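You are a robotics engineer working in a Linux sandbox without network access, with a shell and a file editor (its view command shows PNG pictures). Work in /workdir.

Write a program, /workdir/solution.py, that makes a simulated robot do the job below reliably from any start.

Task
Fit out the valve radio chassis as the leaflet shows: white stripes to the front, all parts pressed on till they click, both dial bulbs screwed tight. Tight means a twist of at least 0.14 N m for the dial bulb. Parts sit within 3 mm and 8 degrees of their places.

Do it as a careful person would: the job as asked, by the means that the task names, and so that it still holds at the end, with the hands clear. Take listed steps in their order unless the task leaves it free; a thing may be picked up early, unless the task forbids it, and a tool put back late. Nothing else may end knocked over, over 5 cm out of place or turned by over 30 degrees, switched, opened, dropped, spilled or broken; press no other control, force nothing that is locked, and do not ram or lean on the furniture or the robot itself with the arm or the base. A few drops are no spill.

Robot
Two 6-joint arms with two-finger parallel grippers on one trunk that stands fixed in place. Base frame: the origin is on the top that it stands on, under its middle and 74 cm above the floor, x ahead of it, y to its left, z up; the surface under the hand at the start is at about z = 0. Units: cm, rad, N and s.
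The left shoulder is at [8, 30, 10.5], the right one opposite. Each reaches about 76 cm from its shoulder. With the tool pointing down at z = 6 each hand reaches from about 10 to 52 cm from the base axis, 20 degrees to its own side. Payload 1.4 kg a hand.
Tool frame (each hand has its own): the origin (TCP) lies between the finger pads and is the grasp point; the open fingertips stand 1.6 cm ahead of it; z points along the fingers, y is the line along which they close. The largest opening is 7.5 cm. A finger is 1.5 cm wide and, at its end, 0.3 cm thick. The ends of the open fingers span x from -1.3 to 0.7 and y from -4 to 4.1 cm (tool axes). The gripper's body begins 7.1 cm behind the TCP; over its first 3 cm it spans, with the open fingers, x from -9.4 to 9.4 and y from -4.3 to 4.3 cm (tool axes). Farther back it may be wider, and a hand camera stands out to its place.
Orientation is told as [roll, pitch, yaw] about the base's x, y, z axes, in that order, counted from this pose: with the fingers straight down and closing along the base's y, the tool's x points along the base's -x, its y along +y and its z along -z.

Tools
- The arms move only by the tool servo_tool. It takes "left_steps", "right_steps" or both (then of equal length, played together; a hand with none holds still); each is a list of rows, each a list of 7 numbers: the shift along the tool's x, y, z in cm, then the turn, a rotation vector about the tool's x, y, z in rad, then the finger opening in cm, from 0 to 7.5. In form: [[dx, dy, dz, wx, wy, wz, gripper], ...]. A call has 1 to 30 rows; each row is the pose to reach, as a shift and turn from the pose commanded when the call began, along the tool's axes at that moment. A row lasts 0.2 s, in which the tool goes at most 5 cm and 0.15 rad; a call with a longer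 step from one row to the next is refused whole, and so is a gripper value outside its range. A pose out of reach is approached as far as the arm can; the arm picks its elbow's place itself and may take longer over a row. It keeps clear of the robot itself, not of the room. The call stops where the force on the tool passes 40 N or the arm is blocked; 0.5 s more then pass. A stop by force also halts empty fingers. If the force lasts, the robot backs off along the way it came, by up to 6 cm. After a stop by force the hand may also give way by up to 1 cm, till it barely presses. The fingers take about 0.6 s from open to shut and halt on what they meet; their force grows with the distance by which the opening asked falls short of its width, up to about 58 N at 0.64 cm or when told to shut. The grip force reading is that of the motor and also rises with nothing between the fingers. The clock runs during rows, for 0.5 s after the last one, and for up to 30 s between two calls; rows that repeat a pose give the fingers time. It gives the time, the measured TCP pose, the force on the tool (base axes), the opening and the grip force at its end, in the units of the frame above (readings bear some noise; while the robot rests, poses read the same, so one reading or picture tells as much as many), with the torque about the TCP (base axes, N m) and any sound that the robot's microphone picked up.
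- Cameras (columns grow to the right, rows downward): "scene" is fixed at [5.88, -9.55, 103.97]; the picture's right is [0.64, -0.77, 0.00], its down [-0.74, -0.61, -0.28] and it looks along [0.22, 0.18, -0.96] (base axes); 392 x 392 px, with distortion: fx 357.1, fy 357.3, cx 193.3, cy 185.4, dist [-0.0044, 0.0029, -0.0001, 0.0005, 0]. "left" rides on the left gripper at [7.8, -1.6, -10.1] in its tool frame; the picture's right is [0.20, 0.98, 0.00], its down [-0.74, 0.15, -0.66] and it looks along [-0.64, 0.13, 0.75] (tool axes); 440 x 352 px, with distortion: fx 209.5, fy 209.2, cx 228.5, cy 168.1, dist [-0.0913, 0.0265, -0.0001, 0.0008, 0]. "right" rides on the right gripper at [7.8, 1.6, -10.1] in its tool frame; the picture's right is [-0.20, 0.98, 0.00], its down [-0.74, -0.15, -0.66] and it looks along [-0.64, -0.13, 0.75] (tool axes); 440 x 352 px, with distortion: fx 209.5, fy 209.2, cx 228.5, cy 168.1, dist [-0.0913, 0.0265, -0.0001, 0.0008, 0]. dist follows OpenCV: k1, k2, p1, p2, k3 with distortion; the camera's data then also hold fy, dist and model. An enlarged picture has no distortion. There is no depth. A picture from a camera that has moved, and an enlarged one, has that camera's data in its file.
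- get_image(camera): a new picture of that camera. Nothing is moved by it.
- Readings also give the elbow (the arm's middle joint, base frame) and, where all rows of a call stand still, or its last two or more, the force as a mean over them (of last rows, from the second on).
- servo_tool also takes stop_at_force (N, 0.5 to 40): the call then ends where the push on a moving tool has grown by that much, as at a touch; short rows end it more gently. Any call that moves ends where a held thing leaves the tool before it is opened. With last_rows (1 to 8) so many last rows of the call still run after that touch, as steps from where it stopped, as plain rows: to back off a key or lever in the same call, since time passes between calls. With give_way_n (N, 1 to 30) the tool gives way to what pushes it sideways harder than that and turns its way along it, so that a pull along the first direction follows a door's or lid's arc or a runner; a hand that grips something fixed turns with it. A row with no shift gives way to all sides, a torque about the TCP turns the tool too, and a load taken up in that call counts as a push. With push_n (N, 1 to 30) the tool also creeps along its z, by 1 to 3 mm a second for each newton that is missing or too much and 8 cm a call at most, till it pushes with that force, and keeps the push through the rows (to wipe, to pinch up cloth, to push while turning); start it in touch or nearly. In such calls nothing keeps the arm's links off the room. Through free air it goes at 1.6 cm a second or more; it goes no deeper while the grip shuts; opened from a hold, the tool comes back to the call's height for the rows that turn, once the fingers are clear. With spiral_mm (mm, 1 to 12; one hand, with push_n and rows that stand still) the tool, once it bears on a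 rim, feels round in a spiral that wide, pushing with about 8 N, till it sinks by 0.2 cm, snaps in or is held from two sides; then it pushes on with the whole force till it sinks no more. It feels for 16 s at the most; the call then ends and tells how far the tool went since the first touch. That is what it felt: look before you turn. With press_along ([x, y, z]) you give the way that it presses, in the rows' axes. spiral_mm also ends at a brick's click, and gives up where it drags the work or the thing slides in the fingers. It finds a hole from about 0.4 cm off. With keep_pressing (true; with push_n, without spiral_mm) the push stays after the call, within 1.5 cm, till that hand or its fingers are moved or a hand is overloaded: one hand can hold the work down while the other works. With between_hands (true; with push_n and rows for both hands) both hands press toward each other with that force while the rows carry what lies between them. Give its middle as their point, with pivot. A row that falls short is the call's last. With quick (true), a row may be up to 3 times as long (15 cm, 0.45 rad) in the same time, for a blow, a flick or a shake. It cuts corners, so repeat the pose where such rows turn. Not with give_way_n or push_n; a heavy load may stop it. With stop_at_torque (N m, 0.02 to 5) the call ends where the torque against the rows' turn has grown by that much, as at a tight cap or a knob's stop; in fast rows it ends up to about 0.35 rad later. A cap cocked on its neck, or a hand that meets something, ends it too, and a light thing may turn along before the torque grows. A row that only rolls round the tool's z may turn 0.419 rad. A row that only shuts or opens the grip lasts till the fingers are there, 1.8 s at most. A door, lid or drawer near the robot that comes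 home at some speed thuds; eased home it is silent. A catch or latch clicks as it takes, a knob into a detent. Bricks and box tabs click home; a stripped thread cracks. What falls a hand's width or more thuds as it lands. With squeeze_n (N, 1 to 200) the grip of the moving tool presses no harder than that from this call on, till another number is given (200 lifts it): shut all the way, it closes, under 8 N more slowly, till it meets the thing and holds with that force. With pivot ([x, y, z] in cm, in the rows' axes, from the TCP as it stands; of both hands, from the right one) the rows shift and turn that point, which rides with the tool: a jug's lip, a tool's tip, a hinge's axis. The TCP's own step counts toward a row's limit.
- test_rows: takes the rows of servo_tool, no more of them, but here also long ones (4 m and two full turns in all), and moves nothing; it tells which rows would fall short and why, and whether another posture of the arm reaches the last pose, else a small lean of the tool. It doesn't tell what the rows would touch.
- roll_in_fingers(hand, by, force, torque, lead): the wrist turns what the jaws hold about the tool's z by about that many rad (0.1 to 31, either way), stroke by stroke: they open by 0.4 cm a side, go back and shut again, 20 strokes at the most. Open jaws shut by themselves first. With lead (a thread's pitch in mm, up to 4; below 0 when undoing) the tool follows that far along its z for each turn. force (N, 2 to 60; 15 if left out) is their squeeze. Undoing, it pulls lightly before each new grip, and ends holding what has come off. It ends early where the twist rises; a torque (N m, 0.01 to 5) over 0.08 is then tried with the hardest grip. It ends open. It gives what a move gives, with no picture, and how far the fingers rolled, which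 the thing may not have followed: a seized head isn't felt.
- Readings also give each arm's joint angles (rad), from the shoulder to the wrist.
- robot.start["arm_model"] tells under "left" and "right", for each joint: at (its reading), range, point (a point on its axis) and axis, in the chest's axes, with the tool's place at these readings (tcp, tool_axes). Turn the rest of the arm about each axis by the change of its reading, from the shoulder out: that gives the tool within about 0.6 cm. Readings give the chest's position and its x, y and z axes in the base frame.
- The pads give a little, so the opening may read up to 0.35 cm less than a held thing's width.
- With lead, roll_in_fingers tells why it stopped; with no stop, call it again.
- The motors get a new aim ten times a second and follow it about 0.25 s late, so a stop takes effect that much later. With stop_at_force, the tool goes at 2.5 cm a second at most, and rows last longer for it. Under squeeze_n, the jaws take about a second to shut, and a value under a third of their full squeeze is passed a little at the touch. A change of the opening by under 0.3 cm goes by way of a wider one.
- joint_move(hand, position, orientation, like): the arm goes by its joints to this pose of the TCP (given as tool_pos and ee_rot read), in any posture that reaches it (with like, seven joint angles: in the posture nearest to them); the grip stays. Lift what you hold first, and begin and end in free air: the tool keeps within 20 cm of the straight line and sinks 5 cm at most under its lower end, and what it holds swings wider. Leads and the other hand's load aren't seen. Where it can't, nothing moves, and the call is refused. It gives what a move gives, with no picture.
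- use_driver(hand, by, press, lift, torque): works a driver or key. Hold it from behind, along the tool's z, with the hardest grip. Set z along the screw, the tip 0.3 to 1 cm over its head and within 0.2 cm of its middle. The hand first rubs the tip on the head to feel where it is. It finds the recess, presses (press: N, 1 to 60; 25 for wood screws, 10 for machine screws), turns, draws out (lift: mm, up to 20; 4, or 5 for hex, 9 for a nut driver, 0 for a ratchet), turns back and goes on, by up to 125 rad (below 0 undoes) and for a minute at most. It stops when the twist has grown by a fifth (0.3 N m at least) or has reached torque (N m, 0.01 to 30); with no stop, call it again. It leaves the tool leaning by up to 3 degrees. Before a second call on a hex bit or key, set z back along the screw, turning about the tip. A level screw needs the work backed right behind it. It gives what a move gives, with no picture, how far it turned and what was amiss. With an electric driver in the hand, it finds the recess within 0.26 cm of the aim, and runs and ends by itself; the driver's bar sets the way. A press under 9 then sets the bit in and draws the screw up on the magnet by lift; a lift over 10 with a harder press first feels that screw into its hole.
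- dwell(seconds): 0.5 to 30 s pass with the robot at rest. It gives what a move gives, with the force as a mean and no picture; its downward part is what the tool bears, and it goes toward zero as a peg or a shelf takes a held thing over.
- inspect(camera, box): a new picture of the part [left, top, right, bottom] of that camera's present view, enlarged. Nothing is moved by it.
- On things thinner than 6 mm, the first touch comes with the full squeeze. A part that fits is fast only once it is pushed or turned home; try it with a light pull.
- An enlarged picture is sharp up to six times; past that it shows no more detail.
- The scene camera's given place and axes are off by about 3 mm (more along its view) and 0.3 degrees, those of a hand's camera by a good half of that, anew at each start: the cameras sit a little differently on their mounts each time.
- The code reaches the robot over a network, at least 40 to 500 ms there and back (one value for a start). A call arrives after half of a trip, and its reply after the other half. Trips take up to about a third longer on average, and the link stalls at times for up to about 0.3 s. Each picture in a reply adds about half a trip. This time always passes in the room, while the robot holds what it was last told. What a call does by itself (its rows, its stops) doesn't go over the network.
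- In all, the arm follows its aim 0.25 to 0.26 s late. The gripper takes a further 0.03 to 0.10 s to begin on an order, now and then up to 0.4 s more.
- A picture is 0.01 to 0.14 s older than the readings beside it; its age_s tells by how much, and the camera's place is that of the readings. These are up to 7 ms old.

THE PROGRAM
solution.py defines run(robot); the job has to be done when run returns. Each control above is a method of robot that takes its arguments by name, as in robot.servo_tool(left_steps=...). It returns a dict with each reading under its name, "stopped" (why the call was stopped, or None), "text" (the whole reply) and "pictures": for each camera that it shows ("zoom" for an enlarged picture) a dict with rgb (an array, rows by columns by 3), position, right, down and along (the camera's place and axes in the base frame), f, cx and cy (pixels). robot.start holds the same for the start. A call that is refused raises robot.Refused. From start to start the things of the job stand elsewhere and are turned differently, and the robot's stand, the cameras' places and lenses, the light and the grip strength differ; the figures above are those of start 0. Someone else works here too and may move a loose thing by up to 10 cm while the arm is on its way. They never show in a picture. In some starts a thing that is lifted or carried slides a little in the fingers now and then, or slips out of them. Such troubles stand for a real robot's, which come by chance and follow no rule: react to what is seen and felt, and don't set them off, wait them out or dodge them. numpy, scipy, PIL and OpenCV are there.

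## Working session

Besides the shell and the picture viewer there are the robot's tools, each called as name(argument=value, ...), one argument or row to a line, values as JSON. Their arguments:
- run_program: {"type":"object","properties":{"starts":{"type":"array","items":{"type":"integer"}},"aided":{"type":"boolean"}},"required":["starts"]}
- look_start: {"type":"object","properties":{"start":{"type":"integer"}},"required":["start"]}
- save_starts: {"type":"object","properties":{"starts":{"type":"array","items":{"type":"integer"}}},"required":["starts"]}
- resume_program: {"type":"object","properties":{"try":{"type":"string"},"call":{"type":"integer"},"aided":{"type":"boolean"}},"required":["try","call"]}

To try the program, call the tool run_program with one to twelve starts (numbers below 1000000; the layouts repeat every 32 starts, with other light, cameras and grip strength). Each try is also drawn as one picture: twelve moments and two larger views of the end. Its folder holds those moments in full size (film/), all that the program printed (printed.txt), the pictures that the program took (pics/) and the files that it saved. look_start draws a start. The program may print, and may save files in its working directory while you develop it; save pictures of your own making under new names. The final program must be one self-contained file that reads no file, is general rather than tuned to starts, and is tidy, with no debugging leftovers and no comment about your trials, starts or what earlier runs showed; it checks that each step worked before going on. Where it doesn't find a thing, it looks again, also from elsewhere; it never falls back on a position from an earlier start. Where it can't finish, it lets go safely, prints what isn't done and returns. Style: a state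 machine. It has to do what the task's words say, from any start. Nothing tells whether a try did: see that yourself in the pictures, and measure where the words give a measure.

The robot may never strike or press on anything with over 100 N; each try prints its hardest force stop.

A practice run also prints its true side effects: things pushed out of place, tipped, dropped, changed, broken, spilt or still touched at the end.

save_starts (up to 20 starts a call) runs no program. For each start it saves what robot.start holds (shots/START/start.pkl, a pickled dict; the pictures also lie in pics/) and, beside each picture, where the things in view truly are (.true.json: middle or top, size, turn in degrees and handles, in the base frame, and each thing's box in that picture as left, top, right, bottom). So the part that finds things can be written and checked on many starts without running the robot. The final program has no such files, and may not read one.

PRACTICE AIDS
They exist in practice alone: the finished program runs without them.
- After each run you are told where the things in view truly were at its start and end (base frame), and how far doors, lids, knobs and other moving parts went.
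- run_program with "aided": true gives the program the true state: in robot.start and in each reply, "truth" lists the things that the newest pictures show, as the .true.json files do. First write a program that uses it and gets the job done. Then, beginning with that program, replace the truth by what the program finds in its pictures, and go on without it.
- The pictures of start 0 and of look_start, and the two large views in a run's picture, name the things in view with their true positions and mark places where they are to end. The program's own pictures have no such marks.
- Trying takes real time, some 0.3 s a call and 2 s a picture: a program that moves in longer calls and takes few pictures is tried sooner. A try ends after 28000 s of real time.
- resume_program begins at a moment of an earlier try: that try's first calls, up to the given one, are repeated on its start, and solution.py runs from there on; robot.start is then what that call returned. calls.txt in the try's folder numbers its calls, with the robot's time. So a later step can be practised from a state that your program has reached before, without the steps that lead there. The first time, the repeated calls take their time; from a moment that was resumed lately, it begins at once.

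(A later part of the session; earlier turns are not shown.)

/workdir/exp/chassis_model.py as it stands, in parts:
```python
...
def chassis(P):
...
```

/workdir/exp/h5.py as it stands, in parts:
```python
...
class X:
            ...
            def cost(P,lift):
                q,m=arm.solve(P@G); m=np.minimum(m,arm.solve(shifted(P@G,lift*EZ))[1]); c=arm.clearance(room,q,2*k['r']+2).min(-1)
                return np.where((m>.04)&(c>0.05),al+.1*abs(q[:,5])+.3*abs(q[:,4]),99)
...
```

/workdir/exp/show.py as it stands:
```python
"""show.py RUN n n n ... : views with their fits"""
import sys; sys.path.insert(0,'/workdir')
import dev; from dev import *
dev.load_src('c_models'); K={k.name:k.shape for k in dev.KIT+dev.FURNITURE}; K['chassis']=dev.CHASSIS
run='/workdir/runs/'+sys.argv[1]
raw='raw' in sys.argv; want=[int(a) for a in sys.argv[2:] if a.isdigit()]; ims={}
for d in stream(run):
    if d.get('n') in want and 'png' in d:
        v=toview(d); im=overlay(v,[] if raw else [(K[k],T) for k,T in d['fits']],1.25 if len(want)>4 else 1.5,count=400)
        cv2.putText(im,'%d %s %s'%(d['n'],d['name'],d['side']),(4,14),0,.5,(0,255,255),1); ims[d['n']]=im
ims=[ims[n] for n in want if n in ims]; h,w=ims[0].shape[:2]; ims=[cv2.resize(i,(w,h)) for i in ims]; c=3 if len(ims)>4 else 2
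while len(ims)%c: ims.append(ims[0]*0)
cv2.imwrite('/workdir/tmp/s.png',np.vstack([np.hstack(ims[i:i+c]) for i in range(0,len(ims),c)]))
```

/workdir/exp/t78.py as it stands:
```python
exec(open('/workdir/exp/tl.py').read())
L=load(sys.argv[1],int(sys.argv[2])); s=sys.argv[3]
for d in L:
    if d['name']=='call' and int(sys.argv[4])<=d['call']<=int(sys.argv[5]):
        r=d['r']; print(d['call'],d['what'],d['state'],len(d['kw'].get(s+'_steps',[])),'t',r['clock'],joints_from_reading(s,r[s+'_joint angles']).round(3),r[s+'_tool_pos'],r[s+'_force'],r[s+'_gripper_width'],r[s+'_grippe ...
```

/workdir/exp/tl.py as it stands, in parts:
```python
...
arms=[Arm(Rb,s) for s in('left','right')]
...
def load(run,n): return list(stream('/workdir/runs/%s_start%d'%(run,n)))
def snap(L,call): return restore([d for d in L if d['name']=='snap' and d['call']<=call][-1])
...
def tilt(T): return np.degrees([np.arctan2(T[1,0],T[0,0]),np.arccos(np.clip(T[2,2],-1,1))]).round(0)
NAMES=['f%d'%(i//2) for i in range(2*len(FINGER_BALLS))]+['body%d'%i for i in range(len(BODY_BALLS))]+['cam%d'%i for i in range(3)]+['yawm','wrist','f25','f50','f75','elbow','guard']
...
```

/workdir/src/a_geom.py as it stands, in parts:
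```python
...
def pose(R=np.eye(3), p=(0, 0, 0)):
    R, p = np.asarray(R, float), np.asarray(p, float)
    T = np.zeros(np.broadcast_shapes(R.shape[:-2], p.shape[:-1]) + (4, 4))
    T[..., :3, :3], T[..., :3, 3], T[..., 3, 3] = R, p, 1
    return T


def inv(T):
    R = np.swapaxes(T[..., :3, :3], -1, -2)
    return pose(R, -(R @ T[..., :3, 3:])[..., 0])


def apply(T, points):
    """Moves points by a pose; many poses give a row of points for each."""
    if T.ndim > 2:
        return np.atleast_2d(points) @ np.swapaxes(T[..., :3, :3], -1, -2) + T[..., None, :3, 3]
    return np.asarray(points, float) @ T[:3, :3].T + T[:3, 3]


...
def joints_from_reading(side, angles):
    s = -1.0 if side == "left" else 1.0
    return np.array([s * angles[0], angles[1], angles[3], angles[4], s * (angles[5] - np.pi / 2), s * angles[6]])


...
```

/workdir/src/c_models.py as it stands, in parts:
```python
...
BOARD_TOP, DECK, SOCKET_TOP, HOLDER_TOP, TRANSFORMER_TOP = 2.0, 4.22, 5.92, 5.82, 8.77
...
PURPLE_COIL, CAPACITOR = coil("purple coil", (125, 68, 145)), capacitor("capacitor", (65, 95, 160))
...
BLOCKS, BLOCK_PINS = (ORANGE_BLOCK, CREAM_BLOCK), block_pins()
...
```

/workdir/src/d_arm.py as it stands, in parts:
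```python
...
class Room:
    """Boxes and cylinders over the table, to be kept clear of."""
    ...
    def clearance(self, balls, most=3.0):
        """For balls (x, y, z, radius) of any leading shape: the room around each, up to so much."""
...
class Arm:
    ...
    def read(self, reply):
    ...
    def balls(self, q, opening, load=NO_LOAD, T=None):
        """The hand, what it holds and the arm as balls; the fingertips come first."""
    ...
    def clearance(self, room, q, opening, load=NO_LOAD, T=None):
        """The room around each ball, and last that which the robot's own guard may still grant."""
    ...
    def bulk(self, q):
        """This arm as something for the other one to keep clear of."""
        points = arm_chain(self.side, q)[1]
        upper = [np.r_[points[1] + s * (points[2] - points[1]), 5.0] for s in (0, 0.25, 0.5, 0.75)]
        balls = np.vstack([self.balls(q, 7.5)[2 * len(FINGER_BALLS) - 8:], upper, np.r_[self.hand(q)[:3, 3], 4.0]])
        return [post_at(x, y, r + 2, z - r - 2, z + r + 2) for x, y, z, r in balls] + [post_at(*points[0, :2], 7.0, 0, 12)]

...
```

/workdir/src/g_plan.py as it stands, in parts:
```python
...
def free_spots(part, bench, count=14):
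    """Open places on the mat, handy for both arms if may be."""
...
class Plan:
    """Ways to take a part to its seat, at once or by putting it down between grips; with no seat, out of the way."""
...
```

View /workdir/tmp/s.png

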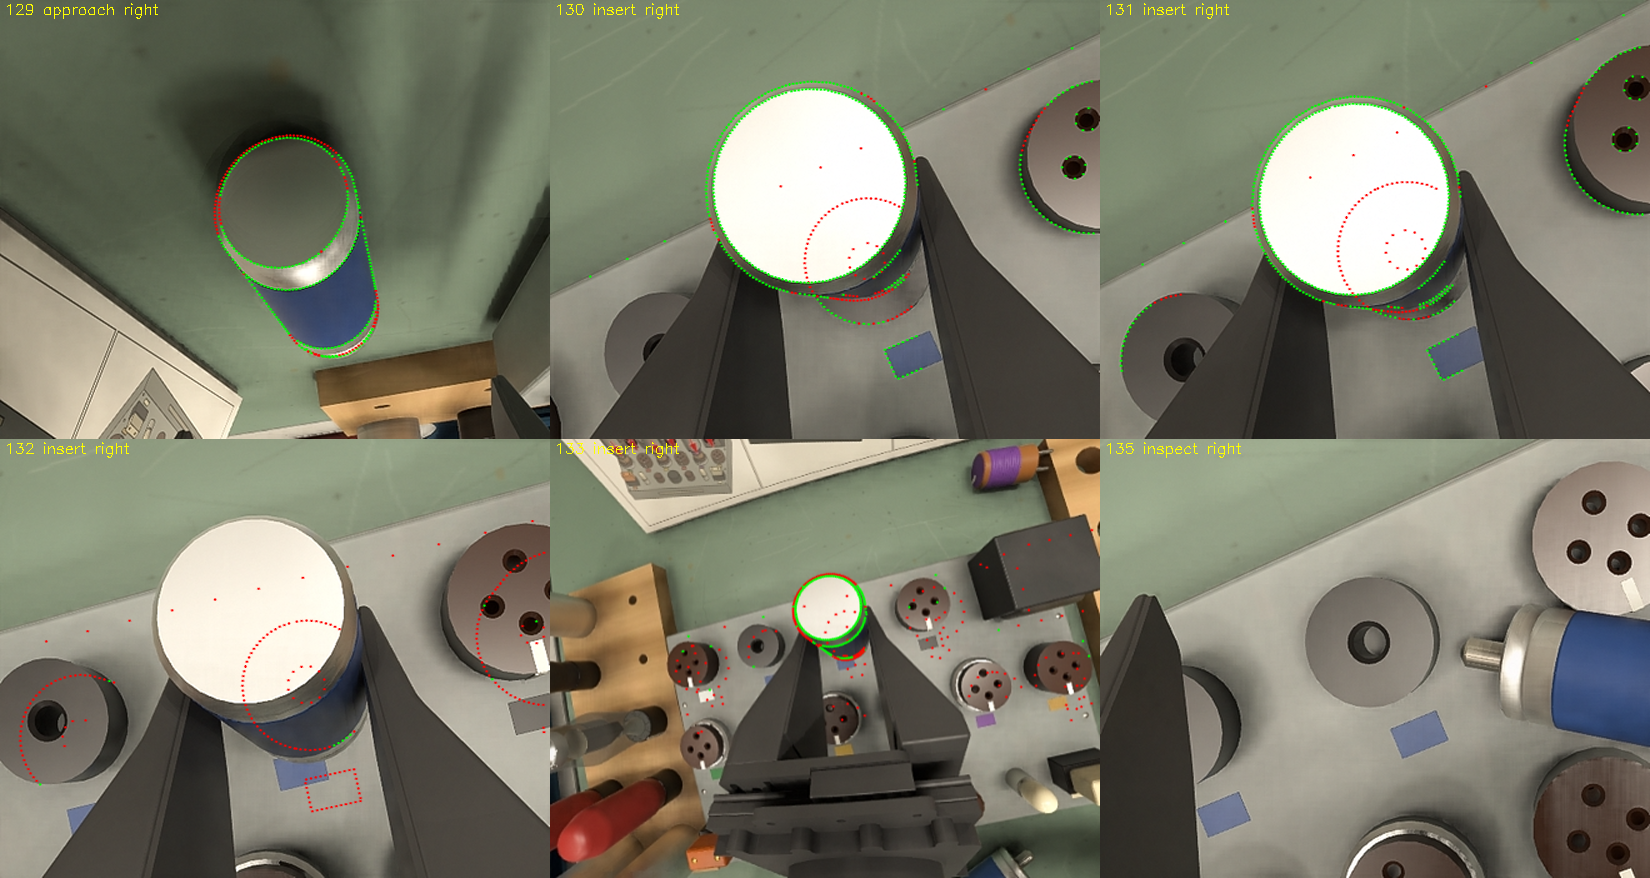

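```bash
cd /workdir; python exp/t78.py 025 30 right 837 853 | cut -c1-200; cat > exp/t94.py <<'EOF'
exec(open('/workdir/exp/tl.py').read())
L=load(sys.argv[1],int(sys.argv[2])); s=sys.argv[3]; arm=arms[s=='right']
for c in map(int,sys.argv[4:]):
    b=snap(L,c); d=[d for d in L if d['name']=='call' and d['call']==c][0]; q=joints_from_reading(s,d['r'][s+'_joint angles'])
    g=arm.clearance(Room(b.bulk()),q,d['r'][s+'_gripper_width']); B=arm.balls(q,d['r'][s+'_gripper_width'])
    print(c,[(NAMES[k],round(float(g[k]),2),tuple(apply(inv(b.chassis),B[k,:3]).round(1).tolist()) if k<len(B) else 0) for k in np.argsort(g)[:6]])
EOF
python exp/t94.py 025 30 right 838 844 849
```

```text
837 servo_tool grip 8 t 1606.5 [ 0.728  1.101  0.599  0.824 -0.622 -0.696] [46.58, 16.04, 4.95] [-3.8, -2.2, -0.9] 2.84 57.0 
838 servo_tool carry 19 t 1611.3 [ 1.239  0.962  0.658  1.396  0.721 -1.648] [36.05, 13.48, 13.64] [-0.1, 2.1, 1.4] 2.84 57.1 
840 servo_tool insert 12 t 1615.2 [ 1.257  1.061  0.529  1.492  0.731 -1.569] [35.31, 13.71, 12.08] [0.0, 1.5, 0.6] 2.84 57.3 
841 servo_tool insert 1 t 1616.0 [ 1.258  1.077  0.503  1.511  0.736 -1.559] [35.27, 13.69, 12.04] [-0.8, -4.0, -1.7] 2.84 56.7 
842 servo_tool insert 1 t 1616.9 [ 1.258  1.082  0.51   1.496  0.752 -1.559] [35.48, 13.85, 11.85] [0.5, 4.8, 0.9] 2.84 56.9 
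843 servo_tool insert 1 t 1617.8 [ 1.258  1.084  0.459  1.51   0.752 -1.559] [35.58, 14.13, 13.06] [-0.9, -4.8, -2.0] 2.84 56.9 
844 servo_tool insert 1 t 1618.7 [ 1.257  1.084  0.513  1.494  0.754 -1.569] [35.55, 13.82, 11.77] [1.6, 6.0, 0.1] 2.84 56.7 
846 servo_tool insert 11 t 1622.1 [ 1.243  1.138  0.394  1.496  0.745 -1.522] [36.4, 14.45, 11.97] [-7.4, -13.8, 1.1] 2.88 57.5 
847 servo_tool insert 1 t 1623.0 [ 1.243  1.14   0.389  1.497  0.743 -1.532] [36.48, 14.51, 12.01] [-2.5, -9.1, -3.4] 2.88 57.0 
848 servo_tool insert 1 t 1623.8 [ 1.251  1.143  0.344  1.494  0.745 -1.55 ] [36.26, 15.29, 13.07] [0.0, 0.2, -1.5] 2.85 57.0 
849 servo_tool insert 1 t 1624.7 [ 1.253  1.133  0.394  1.499  0.752 -1.56 ] [36.06, 14.82, 12.32] [0.6, 2.5, 0.6] 2.85 57.5 
850 servo_tool insert 1 t 1625.6 [ 1.255  1.129  0.382  1.497  0.745 -1.553] [35.98, 15.02, 12.72] [-0.8, -3.7, -1.8] 2.85 57.1 
851 servo_tool recover 2 t 1626.7 [ 1.255  1.129  0.382  1.497  0.745 -1.553] [35.98, 15.03, 12.76] [-0.8, -1.6, -1.5] 2.85 56.7 
852 servo_tool recover 10 t 1629.4 [ 1.253  1.018  0.553  1.375  0.742 -1.552] [36.05, 14.98, 14.01] [-0.2, 0.4, -1.3] 2.85 57.2 
853 servo_tool carry 6 t 1631.5 [ 1.248  0.73   1.122  1.016  0.717 -1.902] [35.45, 13.72, 13.0] [-0.1, 3.5, -0.1] 2.85 57.7 
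838 [('f0', 3.0, (8.0, -0.8, 12.4)), ('f0', 3.0, (8.8, 2.4, 12.4)), ('f1', 3.0, (7.7, -0.7, 12.1)), ('f1', 3.0, (8.5, 2.4, 12.1)), ('f2', 3.0, (7.3, -0.6, 11.8)), ('f2', 3.0, (8.2, 2.5, 11.8))]
844 [('f0', 3.0, (7.5, -0.4, 10.7)), ('f0', 3.0, (8.5, 2.7, 10.6)), ('f1', 3.0, (7.2, -0.3, 10.4)), ('f1', 3.0, (8.1, 2.8, 10.3)), ('f2', 3.0, (6.8, -0.2, 10.0)), ('f2', 3.0, (7.8, 2.8, 10.0))]
849 [('f0', 3.0, (8.0, 0.6, 11.1)), ('f0', 3.0, (9.0, 3.7, 11.3)), ('f1', 3.0, (7.7, 0.7, 10.8)), ('f1', 3.0, (8.7, 3.8, 11.0)), ('f2', 3.0, (7.4, 0.9, 10.5)), ('f2', 3.0, (8.4, 3.9, 10.6))]
```

```bash
cd /workdir; cat src/e_paths.py src/g_plan.py
```

```text
# ---------------------------------------------------------------- ways through the room
TRAVEL_GAP, TRAVEL_HEIGHT = 1.5, 6.0
# Shoulder, elbow and wrist pitch of postures in which an arm swings over the bench.
RAISED = [(-0.3, 1.7, 0.9), (-0.5, 1.5, 1.2), (0.1, 1.2, 0.9), (-0.65, 1.85, 1.4)]


def ladder(arm, q, pivot):
    """Joint angles that raise a point of the hand step by step, the hand leaning out as little as its wrist and body allow."""
    T = arm.hand(q)
    point = apply(T, pivot)
    out = np.array([np.cos(q[0]), np.sin(q[0]), 0])
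    leans, shifts = (g.ravel() for g in np.meshgrid(np.arange(0, 1.3, 0.03), [0, 1.5, 4, 8, -1.5, -4, -8]))
    leaning = pose(rot(np.outer(leans, np.cross(out, EZ))), point + np.outer(shifts, out)) @ shifted(T, -point)
    rungs, guard = [q], max(arm.guard(q), 0.3)
    for height in np.arange(1.0, 25.0, 1.5):
        options, margins = arm.solve(shifted(leaning, height * EZ))
        good = np.flatnonzero((margins > 0.02) & (np.abs(options - rungs[-1]).max(1) < 0.6))
        if not len(good):
            break
        tight = np.maximum(min(guard + 0.15 * height - 0.3, 1.6) - arm.guard(options[good]), 0)
        rungs.append(options[good[np.argmin((leans + 0.15 * np.abs(shifts))[good] + tight)]])
    return np.array(rungs)


def way_out(arm, room, q, opening):
    """The rungs that raise the hand from around a thing till it is clear, open or shut; and the least room on the way."""
    rungs = ladder(arm, q, np.zeros(3))
    narrow, shut, wide = (arm.clearance(room, rungs, width).min(-1) for width in (opening, 0.0, 7.5))
    clear = np.minimum(np.minimum(shut, wide), 1.2)
    best = np.argmax(clear - 0.05 * np.arange(len(clear)))
    count = max(best + 1, 3)
    return rungs[:count], min(narrow[1:count].min(initial=9), clear[best] - 0.45)


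def route(arm, room, goal, opening, load=NO_LOAD):
    """A clear path of joint angles from where the arm is to a goal, with a speed for each point; None if there is none."""
    def gaps(path):
        return arm.clearance(room, path, opening, load).min(-1)

    def lowest(path):
        balls = arm.balls(path, opening, load)
        return (balls[..., 2] - balls[..., 3]).min(-1)

    def climb(q):
        """Small steps up and away from things, where the straight way up is blocked."""
        steps = [q]
        for _ in range(24):
            options = np.clip(steps[-1] + rng.normal(0, 0.025, (50, 6)) / JOINT_COSTS, JOINT_LOW + 0.03, JOINT_HIGH - 0.03)
            worth = np.minimum(gaps(options), 2.5) + 0.25 * lowest(options) - 2 * np.linalg.norm(options[:, 1:4] - RAISED[-1], axis=1)
            steps.append(options[np.argmax(worth)])
        return np.array(steps)

    held = moved_balls(arm.hand(), load)
    pivot = load[np.argmin(held[:, 2]), :3] if len(load) else np.zeros(3)
    up, down = ladder(arm, arm.joints, pivot), ladder(arm, goal, pivot)
    rng, chains = np.random.default_rng(0), [(0, up), (len(up), down)]
    for extra in (0, 60, 200):
        if extra:
            chains += [(0, climb(arm.joints)), (len(up), climb(goal))]
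        shares = np.repeat(np.linspace(0, 1, 5), len(RAISED))[:, None] * np.ones(6)
        vias = arm.joints + np.vstack([shares, rng.uniform(-0.1, 1.1, (extra, 6))]) * (goal - arm.joints)
        vias[:, 1:4] = np.resize(RAISED, (len(vias), 3))
        vias[len(shares):] = np.clip(vias[len(shares):] + rng.normal(0, 0.35, (extra, 6)), JOINT_LOW + 0.1, JOINT_HIGH - 0.1)
        nodes = np.vstack([chain for _, chain in chains] + [vias])
        room_at, height = gaps(nodes), lowest(nodes)
        lengths = np.linalg.norm((nodes[:, None] - nodes) * JOINT_COSTS, axis=2)
        tools = forward(arm.side, nodes)[:, :3, 3]
        short = (np.linalg.norm(tools[:, None] - tools, axis=2) < 6) & (lengths < 0.3)
        wanted = TRAVEL_GAP if extra < 200 else 0.5
        free = (room_at >= wanted) & (height >= TRAVEL_HEIGHT)
        needs = np.where(short, np.minimum(np.minimum.outer(room_at, room_at) - 0.1, wanted), wanted)
        usable = np.outer(free, free) | (short & (needs > 0))
        for (root, chain), end in zip(chains, np.cumsum([len(chain) for _, chain in chains])):
            k = np.r_[root, end - len(chain) + 1:end]
            needs[k[:-1], k[1:]] = needs[k[1:], k[:-1]] = min(room_at[root] - 0.15, 0.15)
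            usable[k[:-1], k[1:]] = usable[k[1:], k[:-1]] = True
        lengths = np.where(usable, lengths + 0.01 + 0.3 * lengths * np.exp(-np.minimum.outer(room_at, room_at)), 0)
        checked = set()
        spans = (nodes - nodes[:, None]) * JOINT_COSTS
        for _ in range(120):
            cost, previous = dijkstra(lengths, indices=len(up), return_predecessors=True)
            if np.isinf(cost[0]):
                break
            way = [0]
            while way[-1] != len(up):
                way.append(previous[way[-1]])
            for a, b in zip(way, way[1:]):
                if (a, b) not in checked:
                    between = dense(nodes[[a, b]])
                    along = gaps(between)
                    if along.min() < needs[a, b] or (not short[a, b] and free[a] and lowest(between).min() < TRAVEL_HEIGHT - 1):
                        # The links that pass close to a posture deep in something needn't be tried.
                        towards = ((between[np.argmin(along)] - nodes) * JOINT_COSTS)[:, None]
                        share = np.clip((towards * spans).sum(-1) / ((spans * spans).sum(-1) + 1e-9), 0, 1)
                        passing = np.linalg.norm(towards - share[..., None] * spans, axis=-1) < 0.04 * (wanted - along.min())
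                        lengths[passing & ~short] = lengths[a, b] = lengths[b, a] = 0
                        break
                    checked.add((a, b))
            else:
                path = dense(nodes[way])[1:]
                return path, np.clip(gaps(path) / 2.5, 0.25, 1.0)
    return None


# ---------------------------------------------------------------- how to take a part to its seat
LEANS = np.radians([0, 10, 20, 30, 40, 44, 48, 55, 70, 90, 110, 130, 138])
FINGER_PLAY, STOP_COST = 0.9, 1.5
SLACK = np.r_[np.full(TIP_BALLS, 0.12), np.full(2 * len(FINGER_BALLS) - TIP_BALLS, 0.25), np.full(len(BODY_BALLS) + 9, 0.6), 0.15]


class Grips:
    """Tool poses on a kind of part. The exact ones come first; the rough ones only serve to fetch it from where it lies."""

    def __init__(self, kind):
        ways = [(lean, height, back) for lean in np.r_[LEANS, -LEANS[1:]] for height in kind.heights for back in kind.backs]
        count, period = len(kind.widths), len(kind.widths) // kind.turns
        way, azimuth = np.divmod(np.arange(len(ways) * count), count)
        lean, height, back = np.array(ways)[way].T
        exact = pose(rot_z(azimuth * 2 * np.pi / count) @ rot_y(-lean) @ TOOL_DOWN, np.outer(height, EZ)) @ pose(p=np.outer(-back, EZ))
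        rough, widths, openings, costs = self.rough(kind)
        self.exact = np.arange(len(exact))
        self.tools = np.concatenate([exact, rough])
        self.pinches = np.r_[np.outer(height, EZ), rough[:, :3, 3]]
        self.widths = np.r_[kind.widths[azimuth], widths]
        self.openings = np.r_[kind.widths[azimuth] + FINGER_PLAY, openings]
        self.costs = np.r_[0.3 * (back - kind.backs[0]), costs]
        # Grips that the part's symmetry makes alike share a key.
        self.keys = np.r_[way * period + azimuth % period, len(ways) * period + np.arange(len(rough))]

    @staticmethod
    def rough(kind, count=9000):
        rng = np.random.default_rng(0)
        centres, across, widths = (np.array(column)[np.arange(count) % len(column)] for column in zip(*kind.pinches))
        across = across * rng.choice([-1, 1], (count, 1))
        tilt, skew, cant, side = (rng.uniform(-1, 1, (4, count)) * [[1.0], [0.45], [0.15 if kind.turns == 2 else 0.4], [0.3]])
        back, play = rng.uniform(0.3, 1.35, count), rng.uniform(0.5, 2.0, count)
        upright = np.stack([np.cross(across, EX), across, np.tile(EX, (count, 1))], -1)
        R = upright @ rot(np.outer(cant, EX)) @ rot_z(skew) @ rot_y(tilt)
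        tools = pose(R, centres) @ pose(p=np.c_[np.zeros(count), side, -back])
        own = Room(placed(kind.bulk, pose(p=20 * EZ)))
        gaps = own.clearance(moved_balls(shifted(tools, 20 * EZ), fingers_at(widths + play))).min(-1)
        costs = 0.6 + 1.5 * np.abs(skew) + 0.4 * back + np.exp(-np.maximum(gaps, 0) / 0.2)
        return (column[gaps > 0.12] for column in (tools, widths, widths + play, costs))


grips_on = lru_cache(None)(Grips)


class Holds:
    """All the ways in which the hands can hold a part at some places with some of its grips, each with its cost."""

    def __init__(self, kind, places, among, rise, rooms, push=0.0):
        grips = grips_on(kind)
        ups = places[:, 2, :3].astype(np.float32)
        sideways, upward = (ups @ grips.tools[among, :3, axis].T.astype(np.float32) for axis in (1, 2))
        level = (np.abs(sideways) < 0.2) | (among >= len(grips.exact))
        free_below = (places[:, 2, 3:] > SOCKET_TOP) | (len(places) == 1)
        pairs = np.argwhere(level & (upward < np.where(free_below, -0.05, -0.55)))
        found = [np.zeros((0, 10))]
        for number, (arm, room) in enumerate(rooms.items()):
            for chunk in np.array_split(pairs, 1 + len(pairs) // 3000):
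                place, grip = chunk[:, 0], among[chunk[:, 1]]
                tools = places[place] @ grips.tools[grip]
                near = inverse(arm.side, tools)[1] > -0.2
                place, grip, tools = place[near], grip[near], tools[near]
                q, margin = arm.solve(tools)
                margin = np.minimum(margin, arm.solve(shifted(tools, rise * EZ))[1])
                place, grip, tools, q, margin = (column[margin > 0.025] for column in (place, grip, tools, q, margin))
                gaps = arm.clearance(room, q, grips.openings[grip], T=shifted(tools, -0.015 * push * EZ)) - SLACK
                if push:
                    gaps[:, -1] = np.minimum(gaps[:, -1], arm.guard(q + arm.give(q, places[place, :3, 3], push)))
                gap = gaps.min(-1)
                cost = (grips.costs[grip] + 0.9 * np.arccos(np.minimum(-tools[:, 2, 2], 1)) + 2 * np.abs(tools[:, 2, 1])
                        + 0.3 * np.abs(q[:, 4]) + 0.08 * np.abs(q[:, 5]) + np.exp(-margin / 0.08) + np.exp(-np.maximum(gap, -1) / 0.25)
                        + 4 * np.exp(-np.maximum(gaps[:, -1], -1) / 0.6) + arm.shyness(q))
                found.append(np.c_[place, grip, np.full(len(q), number), cost, q][gap > -0.25])
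        found = np.vstack(found)
        self.place, self.grip, self.arm = found[:, :3].T.astype(int)
        self.places, self.cost, self.q = places, found[:, 3], found[:, 4:]
        self.key, self.key_count = 2 * grips.keys[self.grip] + self.arm, 2 * grips.keys.max() + 2

    def least_by_key(self, costs):
        least = np.full(self.key_count, np.inf)
        np.minimum.at(least, self.key, costs)
        return least

    def least_by_place(self, costs):
        least = np.full(len(self.places), np.inf)
        np.minimum.at(least, self.place, costs)
        return least


def free_spots(part, bench, count=14):
    """Open places on the mat, handy for both arms if may be."""
    cells = bench.cells(2.5)
    size = max(part.kind.radius, (part.kind.top + part.kind.tail) / 2) + 1.5
    inside = (apply(inv(bench.chassis), cells)[:, 1] < 34 - size) & (cells[:, 0] > size - 2) & (np.linalg.norm(cells, axis=1) > 14)
    cells = cells[inside & (bench.level(cells) == 0)] * (1, 1, 0)
    around = cells[:, None] + np.vstack([share * size * circle(12) for share in (0, 0.5, 1)]) + 1.2 * EZ
    cells = cells[Room(bench.bulk(part)).clearance(np.dstack([around, np.zeros(around.shape[:2])])).min(1) > 0.9]
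    reach = np.array([np.linalg.norm(cells - base, axis=1) for base in ARM_BASE.values()])
    costs, spots = np.abs(reach - 34).min(0) + 0.3 * np.clip(reach.max(0) - 45, 0, 15), []
    while len(spots) < count and np.isfinite(costs.min(initial=np.inf)):
        spots.append(cells[np.argmin(costs)])
        costs[np.linalg.norm(cells - spots[-1], axis=1) < 5.5] = np.inf
    return np.array(spots).reshape(-1, 3)


def resting_places(part, bench):
    """Poses in which the part can be put down, and for each the plank in whose holes it then sits, if any."""
    kind, spots = part.kind, free_spots(part, bench)[:, None]
    turns = pose(rot_z(np.arange(6) * np.pi / 3))[:6 if kind.turns == 1 else 1]
    places = list(shifted(kind.rests(True) @ turns, spots).reshape(-1, 4, 4)) if kind.stands else []
    if not part.upright():
        places += list(shifted(kind.rests(False), spots).reshape(-1, 4, 4))
    room = Room(bench.bulk(part))
    if kind in BLOCKS:
        # A block that lies high can be taken from low down, and so be stood up with less lean.
        tops = [apply(thing.T, grid(-12, 12, 0, 0, 6, BOARD_TOP)) for thing in bench.furniture if thing.kind.top]
        for spot in np.vstack(tops + [apply(bench.chassis, (7.4, -13.0, TRANSFORMER_TOP))]):
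            if room.clearance(np.r_[spot + 4 * EZ, 3.5]) > 0 and room.clearance(np.c_[spot + EZ + 2.6 * circle(8), np.zeros(8)]).min() > 0.5:
                places += list(shifted(kind.rests(False), spot))
    planks = [None] * len(places)
    for plank in (thing for thing in bench.furniture if thing.kind is kind.holes[0]):
        for T in plank.T @ pose(p=[(x, y, BOARD_TOP) for x, y in kind.holes[1]]):
            if room.clearance(moved_balls(shifted(T, 0.4 * EZ), np.c_[kind.radius * circle(8) + EZ, np.zeros(8)])).min() > 0.3:
                places, planks = places + list(T @ turns), planks + [plank] * len(turns)
    return np.array(places).reshape(-1, 4, 4), planks


class Plan:
    """Ways to take a part to its seat, at once or by putting it down between grips; with no seat, out of the way."""

    def __init__(self, part, seat, bench, rooms):
        self.part, self.seat, self.bench, self.rooms, self.arms = part, seat, bench, rooms, list(rooms)
        kind = part.kind
        self.grips = grips_on(kind)
        among = self.grips.exact if part.upright() else np.arange(len(self.grips.tools))
        self.starts = Holds(kind, part.T[None], among, kind.lift, rooms)
        self.seats = Holds(kind, np.reshape([] if seat is None else seat, (-1, 4, 4)), self.grips.exact, kind.rise + 0.4, rooms, 0.7 * kind.push)
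        self.stops, self.planks, self.stop_costs = None, [], None
        self.direct = bool(kind.stripe is None or part.stripe_seen)
        self.finishing = self.seats.least_by_key(self.seats.cost)
        self.costs = self.starts.cost + (self.finishing[self.starts.key] if self.direct else np.inf)
        if len(self.costs) and self.costs.min() > 3.5:
            self.costs = np.minimum(self.costs, self.starts.cost + self.weigh_stops()[self.starts.key])
        self.cost = self.costs.min(initial=np.inf)

    def weigh_stops(self):
        """For each way of holding: the least cost of going on by way of a stop."""
        kind, (places, self.planks) = self.part.kind, resting_places(self.part, self.bench)
        among = np.union1d(self.grips.exact, self.starts.grip[np.argsort(self.starts.cost)[:30]])
        stops = self.stops = Holds(kind, places, among, kind.lift, self.rooms)
        direct = (places[stops.place, 2, 2] > 0.7) | (kind.stripe is None)
        stopping = np.full(stops.key_count, np.inf)
        for _ in range(3):
            onward = np.minimum(np.where(direct, self.finishing[stops.key], np.inf), stopping[stops.key])
            value = stops.least_by_place(stops.cost + onward) if self.seat is not None else self.nuisance(places)
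            self.stop_costs = stops.cost + STOP_COST + value[stops.place]
            stopping = stops.least_by_key(self.stop_costs)
        return stopping

    def nuisance(self, places):
        """How much the part would still be in the way at these places."""
        return 20 * np.exp(-np.linalg.norm(places[:, :2, 3] - self.part.T[:2, 3], axis=1) / 4) + 2 * (places[:, 2, 2] < 0.7)

    def picks(self):
        """The best ways to take hold of the part, unlike one another: arm and number of the grip."""
        starts, costs = self.starts, self.costs.copy()
        for _ in range(min(np.isfinite(costs).sum(), 30)):
            k = np.argmin(costs)
            if costs[k] > self.cost + 3:
                return
            yield self.arms[starts.arm[k]], starts.grip[k]
            costs += 0.7 * kinship(starts.q, starts.q[k], 0.3) * (starts.arm == starts.arm[k])
            costs[k] = np.inf

    def goals(self, arm, grip):
        """The best poses to take the part to in this grip; each with whether it is the seat, and with its plank."""
        key, offers = 2 * self.grips.keys[grip] + self.arms.index(arm), []
        for holds in [self.seats] * self.direct + [self.stops] * (self.stops is not None):
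            seated = holds is self.seats
            costs = holds.cost if seated else self.stop_costs
            for k in np.flatnonzero((holds.key == key) & np.isfinite(costs)):
                T = holds.places[holds.place[k]] @ self.grips.tools[holds.grip[k]] @ inv(self.grips.tools[grip])
                shyness = arm.shyness(arm.solve(T @ self.grips.tools[grip])[0]) if arm.troubles else 0
                offers.append((costs[k] + shyness, T, seated, None if seated else self.planks[holds.place[k]]))
        return [offer[1:] for offer in sorted(offers, key=lambda offer: offer[0])[:12]]
```

```bash
cd /workdir; ./lg 025 28 1329 1350 'learn|search' | cut -c1-150 | head -24; echo; ./lg 025 21 338 385 'learn|search' | cut -c1-190 | head -30; echo; ./lg 025 23 1330 1420 'learn|search|load' | cut -c1-190 | head -50; python exp/show.py 025_start28 119 123 124 125
```

```text
INSPECT t1329 c597 v122 capacitor
 thing capacitor True [39.25 26.73 1.54] [173.01 90.05]
 plan capacitor cost inf stops 435 828
 plan capacitor cost inf stops 435 828
APPROACH t1333 c600 v124
 ## Mishap('no way to take hold of the capacitor')
RECOVER t1333 c600 v124
INSPECT t1336 c601 v124 capacitor
 thing capacitor True [39.22 26.62 1.53] [-171.39 90.09]
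 plan capacitor cost inf stops 416 827
 plan capacitor cost inf stops 416 827
APPROACH t1342 c604 v126
 ## Mishap('no way to take hold of the capacitor')
RECOVER t1342 c604 v126
INSPECT t1344 c605 v126 capacitor
 thing capacitor True [39.22 26.66 1.61] [133.96 90.05]
 plan capacitor cost inf stops 485 827
 plan capacitor cost inf stops 485 827
APPROACH t1349 c608 v128
 ## Mishap('no way to take hold of the capacitor')
RECOVER t1349 c608 v128

INSPECT t338 c133 v25 dial bulb
 chassis not seen, view 26
 thing dial bulb True [26.32 -16.82 2.07] [-5.92 0.25]
 plan dial bulb cost 0.44 direct 638 898
APPROACH t344 c136 v27
 thing dial bulb True [26.31 -16.84 2.12] [-6.96 1.31]
 pick right 27 of 1800 z [-0.02 -0.01 -1. ]
GRIP t356 c139 v28
 down [0.02 -0. 0.04 -0.11 0.23 -0.12] [-0.9 0.3 0.1]
 ! 363.1 ['stopped in row 1 (right hand): the force on the tool passed its limit at 40 N (the readings are from after the stop); the commanded pose is now the measured one']
 ## Mishap('stopped in row 1 (right hand): the force on the tool passed its limit at 40 N (the readings are from after the stop); the commanded pose is now the measured one')
RECOVER t363 c145 v28
 grip (1.9500000000000002,) 1.95
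 grip (7.5,) 7.44
INSPECT t371 c151 v28 dial bulb
 chassis not seen, view 29
 thing dial bulb True [26.57 -16.76 2.13] [-13.26 2.69]
 plan dial bulb cost 0.63 direct 604 899
APPROACH t374 c154 v30
 thing dial bulb True [26.47 -16.82 2.13] [-15.14 2.34]
 pick right 47 of 1800 z [-0.04 0.01 -1. ]
GRIP t380 c156 v31
 down [0.02 0.01 -0.09 -0.04 0.26 -0.18] [-0.2 0.6 1.1]
 grip (0.0,) 1.36
 lifted F [-0.4 1.5 -1.4]

CARRY t1338 c706 v126
 ! 1344.3 ['head pan, tilt: [0.208, 0.874]']
 goal True None [28.38 26.15 5.92] [-0.18 0. ] q [1.15 0.91 0.66 0.84 -0.13 -0.07]
INSERT t1344 c707 v126
 ! 1347.8 ['head pan, tilt: [0.208, 0.874]']
 ! 1348.6 ['head pan, tilt: [0.208, 0.874]']
 ! 1349.5 ['head pan, tilt: [0.208, 0.874]']
 ! 1350.3 ['head pan, tilt: [0.208, 0.874]']
 ! 1351.1 ['head pan, tilt: [0.208, 0.874]']
 align [1.75] off [-0.08 -0.05 1.99 0.26 -0.02 0.15] F [3. 3. 0.4] w 2.96
 ! 1353.2 ['head pan, tilt: [0.208, 0.874]']
 ! 1353.9 ['head pan, tilt: [0.208, 0.874]']
 ! 1354.7 ['head pan, tilt: [0.208, 0.874]']
 ! 1355.4 ['head pan, tilt: [0.208, 0.874]']
 ! 1356.2 ['head pan, tilt: [0.208, 0.874]']
 align [1.75] off [0.08 0.19 1.88 0.42 -0.26 -0.01] F [0.9 2.4 0.5] w 2.96
 ! 1359.8 ['head pan, tilt: [0.208, 0.874]']
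 lower [0.85 0.04 1.5 ] off [0.1 -0.08 0.91 -0.04 -0.28 -0.15] F [0.5 0.5 1.4] w 2.96
PRESS t1360 c720 v128
 ! 1361.8 ['head pan, tilt: [0.208, 0.874]']
 ! 1363.9 ['head pan, tilt: [0.208, 0.874]']
 ! 1366.6 ['head pan, tilt: [0.208, 0.874]', 'stopped in row 8 (right hand): the arm was blocked; the commanded pose is now the measured one']
 ## Mishap('stopped in row 8 (right hand): the arm was blocked; the commanded pose is now the measured one')
RECOVER t1367 c723 v128
 ! 1367.6 ['head pan, tilt: [0.208, 0.874]']
 ! 1369.4 ['head pan, tilt: [0.208, 0.874]']
CARRY t1369 c725 v128
 ! 1371.0 ['head pan, tilt: [0.208, 0.874]']
 ! 1371.8 ['head pan, tilt: [0.208, 0.874]']
 goal True None [28.38 26.15 5.92] [-0.18 0. ] q [1.15 0.87 0.79 0.76 -0.13 -0.08]
INSERT t1372 c727 v128
 ! 1374.1 ['head pan, tilt: [0.208, 0.874]']
 ! 1374.8 ['head pan, tilt: [0.208, 0.874]']
 ! 1375.6 ['head pan, tilt: [0.208, 0.874]']
 ! 1376.4 ['head pan, tilt: [0.208, 0.874]']
 ! 1377.1 ['head pan, tilt: [0.208, 0.874]']
 align [1.75] off [0.05 -0.11 1.65 -0.18 0.27 -0.1 ] F [2.1 3.5 0.6] w 2.96
 ! 1379.0 ['head pan, tilt: [0.208, 0.874]']
 ! 1379.8 ['head pan, tilt: [0.208, 0.874]']
 ! 1380.5 ['head pan, tilt: [0.208, 0.874]']
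 ! 1381.3 ['head pan, tilt: [0.208, 0.874]']
 ! 1382.1 ['head pan, tilt: [0.208, 0.874]']
 align [1.75] off [0.03 0.04 1.73 0.04 -0.19 -0.05] F [1.9 3.3 -0.5] w 2.96
 ! 1386.2 ['head pan, tilt: [0.208, 0.874]']
 lower [0.85 0.04 1.5 ] off [0.01 -0.03 0.89 0.12 -0.16 0.12] F [-0.2 0.5 1.9] w 2.96
PRESS t1386 c740 v130
 ! 1388.4 ['head pan, tilt: [0.208, 0.874]']
 ! 1390.6 ['head pan, tilt: [0.208, 0.874]']
 ! 1393.3 ['head pan, tilt: [0.208, 0.874]', 'stopped in row 8 (right hand): the arm was blocked; the commanded pose is now the measured one']
 ## Mishap('stopped in row 8 (right hand): the arm was blocked; the commanded pose is now the measured one')
```

View /workdir/tmp/s.png

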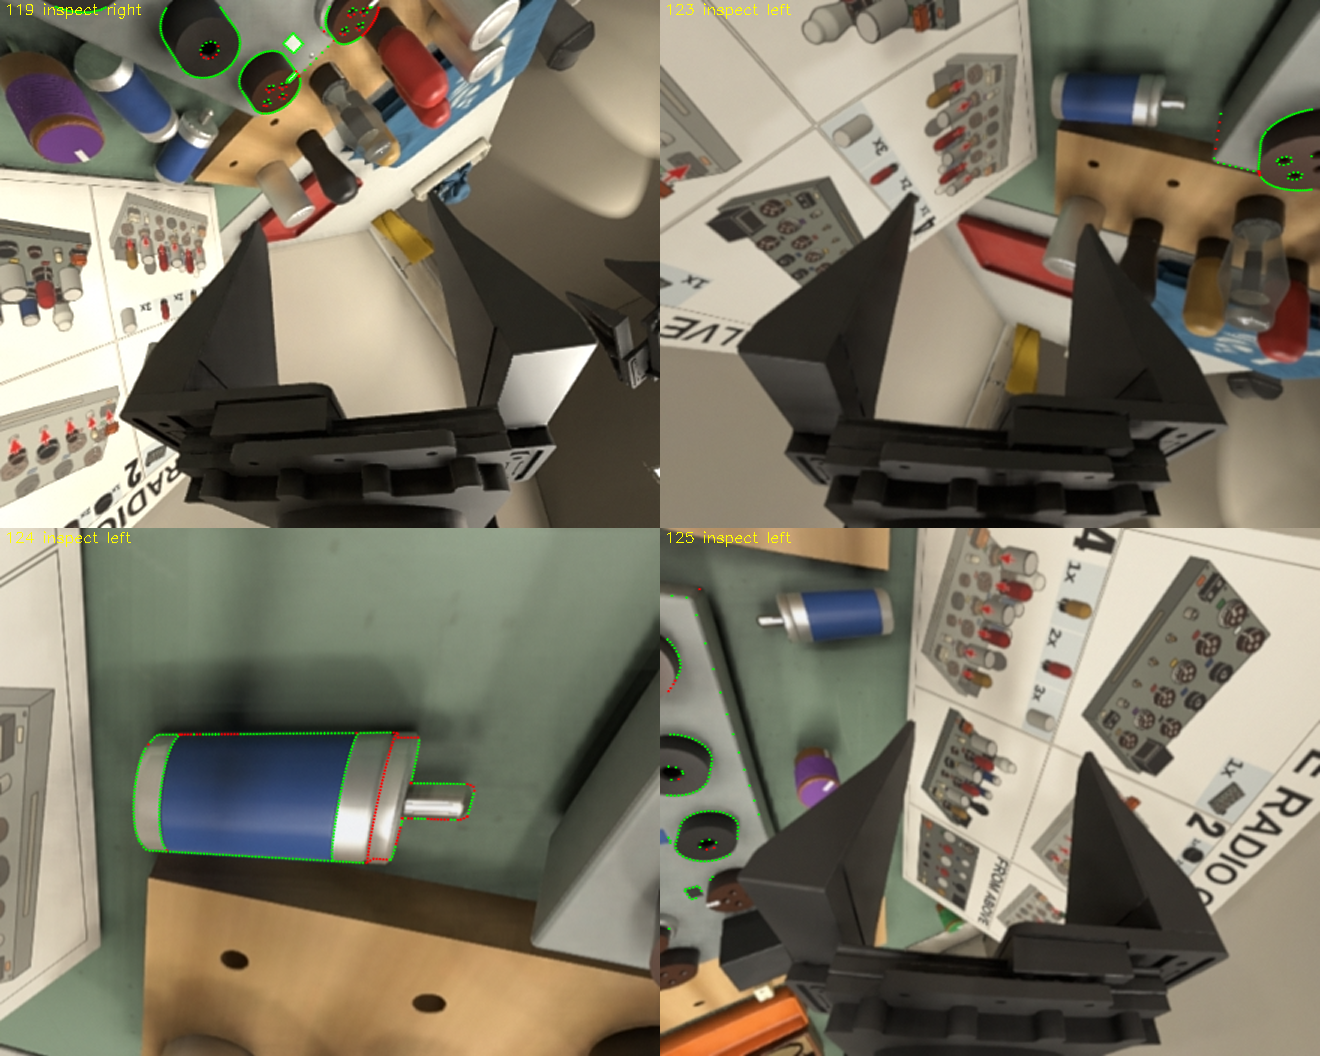

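```bash
cd /workdir; cat > exp/t95.py <<'EOF'
exec(open('/workdir/exp/tl.py').read())
L=load('025',28); b=snap(L,601)
for p in b.parts:
    if not p.fitted and p.T[2,3]<1.9 or p.kind in BLOCKS: print(p.kind.name,p.T[:3,3].round(1),tilt(p.T))
def room(arm,skip): o=arms[arm is arms[0]]; return Room(b.bulk(skip)+o.bulk(o.parking))
seat=b.chassis@pose(p=(7.2,1.0,SOCKET_TOP))
for part in [p for p in b.parts if p.kind is CAPACITOR]:
    P=Plan(part,seat,b,{a:room(a,part) for a in arms}); print('cost',P.cost,'spots',free_spots(part,b)[:,:2].round(0).tolist())
    s=P.starts; print('starts',len(s.cost),'exact',(s.grip<len(P.grips.exact)).sum(),'arms',np.bincount(s.arm),'min',s.cost.min())
    if P.stops: 
        st=P.stops; 
        for xy in np.unique(apply(st.places,CAPACITOR.middle)[:,0,:2].round(0),axis=0):
            m=(apply(st.places,CAPACITOR.middle)[:,0,:2].round(0)==xy).all(1)[st.place]
            print(xy,m.sum(),np.bincount(st.arm[m],minlength=2),'onward',P.stop_costs[m].min(initial=np.inf).round(1),'from start',np.isin(st.key[m],s.key).sum())
EOF
python exp/t95.py; python exp/t78.py 025 21 right 142 147 | cut -c1-200
```

```text
capacitor [39.2 26.7  1.5] [173.  90.]
capacitor [11.1 13.1  1.5] [180.  90.]
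green coil [ 55.5 -15.2   1.5] [0. 0.]
yellow coil [ 38.7 -23.1   1.5] [2. 0.]
orange block [17.7 25.5  5.9] [180.   0.]
cream block [64.6 -5.   0.8] [ 9. 90.]
purple coil [39.9 15.5  1.5] [0. 0.]
cost inf spots [[60.0, -22.0]]
starts 435 exact 2 arms [435] min 1.1140534334694083
[36. 34.] 254 [254   0] onward 1.8 from start 0
[43. 34.] 388 [388   0] onward 1.8 from start 0
[ 60. -22.] 72 [ 0 72] onward 5.3 from start 0
cost 3.047210771199531 spots [[7.0, 13.0], [60.0, -22.0]]
starts 1172 exact 20 arms [1013  159] min 1.630237884775198
142 servo_tool grip 4 t 359.8 [ 0.569  0.101  1.96   1.115 -0.021 -0.075] [26.1, -17.12, 6.66] [0.6, 0.6, -0.4] 2.46 0.1 
143 servo_tool grip 3 t 361.1 [ 0.567  0.115  2.002  1.059 -0.021 -0.075] [26.13, -17.18, 5.29] [0.4, 0.0, 0.6] 2.46 0.0 
144 servo_tool grip 2 t 362.2 [ 0.567  0.129  2.026  1.021 -0.021 -0.075] [26.15, -17.12, 4.33] [-0.9, 0.3, 0.1] 2.46 0.1 
145 servo_tool grip 3 t 363.1 [ 0.571  0.126  2.021  1.026 -0.016 -0.075] [26.18, -17.09, 4.48] [1.2, 0.7, 0.7] 1.35 56.0 stopped in row 1 (right hand): the force on the tool passed 
146 servo_tool recover 2 t 364.2 [ 0.571  0.126  2.021  1.026 -0.016 -0.075] [26.19, -17.1, 4.48] [1.7, 0.1, 2.2] 1.35 56.0 
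147 servo_tool recover 1 t 365.1 [ 0.571  0.126  2.021  1.026 -0.016 -0.075] [26.19, -17.1, 4.48] [-0.6, 0.4, 2.1] 1.35 56.0 
```

```bash
cd /workdir; ./lg 025 20 708 830 'learn|search best|grip \(7' | cut -c1-170 | head -60; python exp/show.py 025_start20 44 45 46 47 49 51 52 54 55
```

```text
CHECK t708 c281 v49
INSPECT t708 c281 v49 brown knob
 sight_thing 0.76 n300 s0.2 view 51
 thing brown knob True [ 1.94 -15.26 -0.06] [-1.3 0.52]
 plan brown knob cost 1.20 direct 181 298
APPROACH t717 c285 v51
 sight_thing 0.48 n300 s1.2 view 52
 thing brown knob True [ 2.06 -15.17 0.05] [-1.43 0.15]
 pick right 35 of 1200 z [-0. -0. -1.]
GRIP t726 c288 v52
 down [0.05 -0.01 -0.07 0. -0.3 -0.04] [-0.6 0.6 -0.6]
 grip (0.0,) 2.45
 lifted F [-0.1 -0.2 -0.3]
CARRY t743 c299 v52
 goal True None [22.04 16.1 4.8 ] [14.9 0. ] q [1.37 0.88 0.63 1.47 0.01 -1.79]
INSERT t749 c301 v52
 sight_load 0.43 n222 s0.9 [0.03 -0.13 0.02 -0.01 -0.35 0.11]
 load [0.03 0.12 -0.03 -0.01 0.34 -0.13]
 align [1.3] off [-0.05 0.02 0.97 -0.24 0.11 -0.13] F [1.8 5.9 2.6] w 2.45
 sight_chassis 0.31 n195 s1.7 view 54
 sight_load 0.38 n224 s0.9 [0. 0. -0.01 0.12 -0.12 0.02]
 load [0.03 0.12 -0.01 0.12 0.46 -0.15]
 align [1.3] off [0.02 0.28 0.82 0.2 -0.09 0.09] F [2.1 8.1 2.3] w 2.45
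 lower [0.4 0.04 1.5 ] off [0.02 0.25 0.71 0.96 -0.16 0.1 ] F [1.2 1.4 2.9] w 2.45
PRESS t769 c314 v54
 pressed False off [-0.24 0.26 0.4 0.86 0.38 -0.04] F [0.72 1.45 14.15] w 2.45
RELEASE t775 c317 v54
 grip (3.35,) 3.39
CHECK t784 c321 v54
 FAILED brown knob
INSPECT t784 c322 v55 brown knob
 sight_thing 0.34 n229 s0.1 view 57
 thing brown knob True [23.23 16.51 7.07] [-10.15 94.57]
 plan brown knob cost 3.78 stops 4307 297
APPROACH t788 c325 v57
 allowed False 0.4 [-1.34 -0.9 2.81 0.52 -0.97 -0.75]
 allowed False 0.7 [-1.53 -0.71 2.8 0.8 -0.78 1.92]
 sight_thing 0.13 n300 s5.9 view 58
 thing brown knob False [23.23 16.51 7.07] [-10.15 94.57]
 pick left 1020 of 1200 z [0.08 -0.01 -1. ]
INSPECT t803 c331 v58 brown knob
 sight_thing 0.43 n224 s0.3 view 60
 thing brown knob True [22.01 18.92 6.6 ] [91.45 97.81]
 plan brown knob cost 4.54 stops 4464 291
APPROACH t806 c334 v60
 sight_thing 0.37 n257 s0.8 view 61
 thing brown knob True [22.01 18.96 6.48] [91.4 97.86]
 pick left 432 of 1200 z [-0. 0.14 -0.99]
GRIP t813 c337 v61
 down [0.06 -0.04 -0.02 0.13 0.09 -0.2 ] [-0.6 -0.5 1.8]
 grip (0.0,) 2.43
 lifted F [-0.1 -0.2 -1.8]
CARRY t824 c343 v61
 goal False None [3. 15.34 1.28] [-165. 90.] q [-2.05 -0.3 2.41 0.99 0. 0.87]
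SET_DOWN t829 c345 v61
 sight_load 0.22 n91 s0.2 [0.01 -0.02 -0.01 0.03 -0.16 -0.1 ]
 sight_load 0.55 n75 s1.2 view 62
 load [0. 0. 0. 0. 0. 0.]
 align [0.5] off [0.02 0.01 0.48 0.13 -0.16 0. ] F [1.6 1. -1. ] w 2.46
 lower [-0.3 0.06] off [-0. 0.02 0.04 0.02 -0.24 -0.06] F [0.2 -0.2 5.4] w 2.46
```

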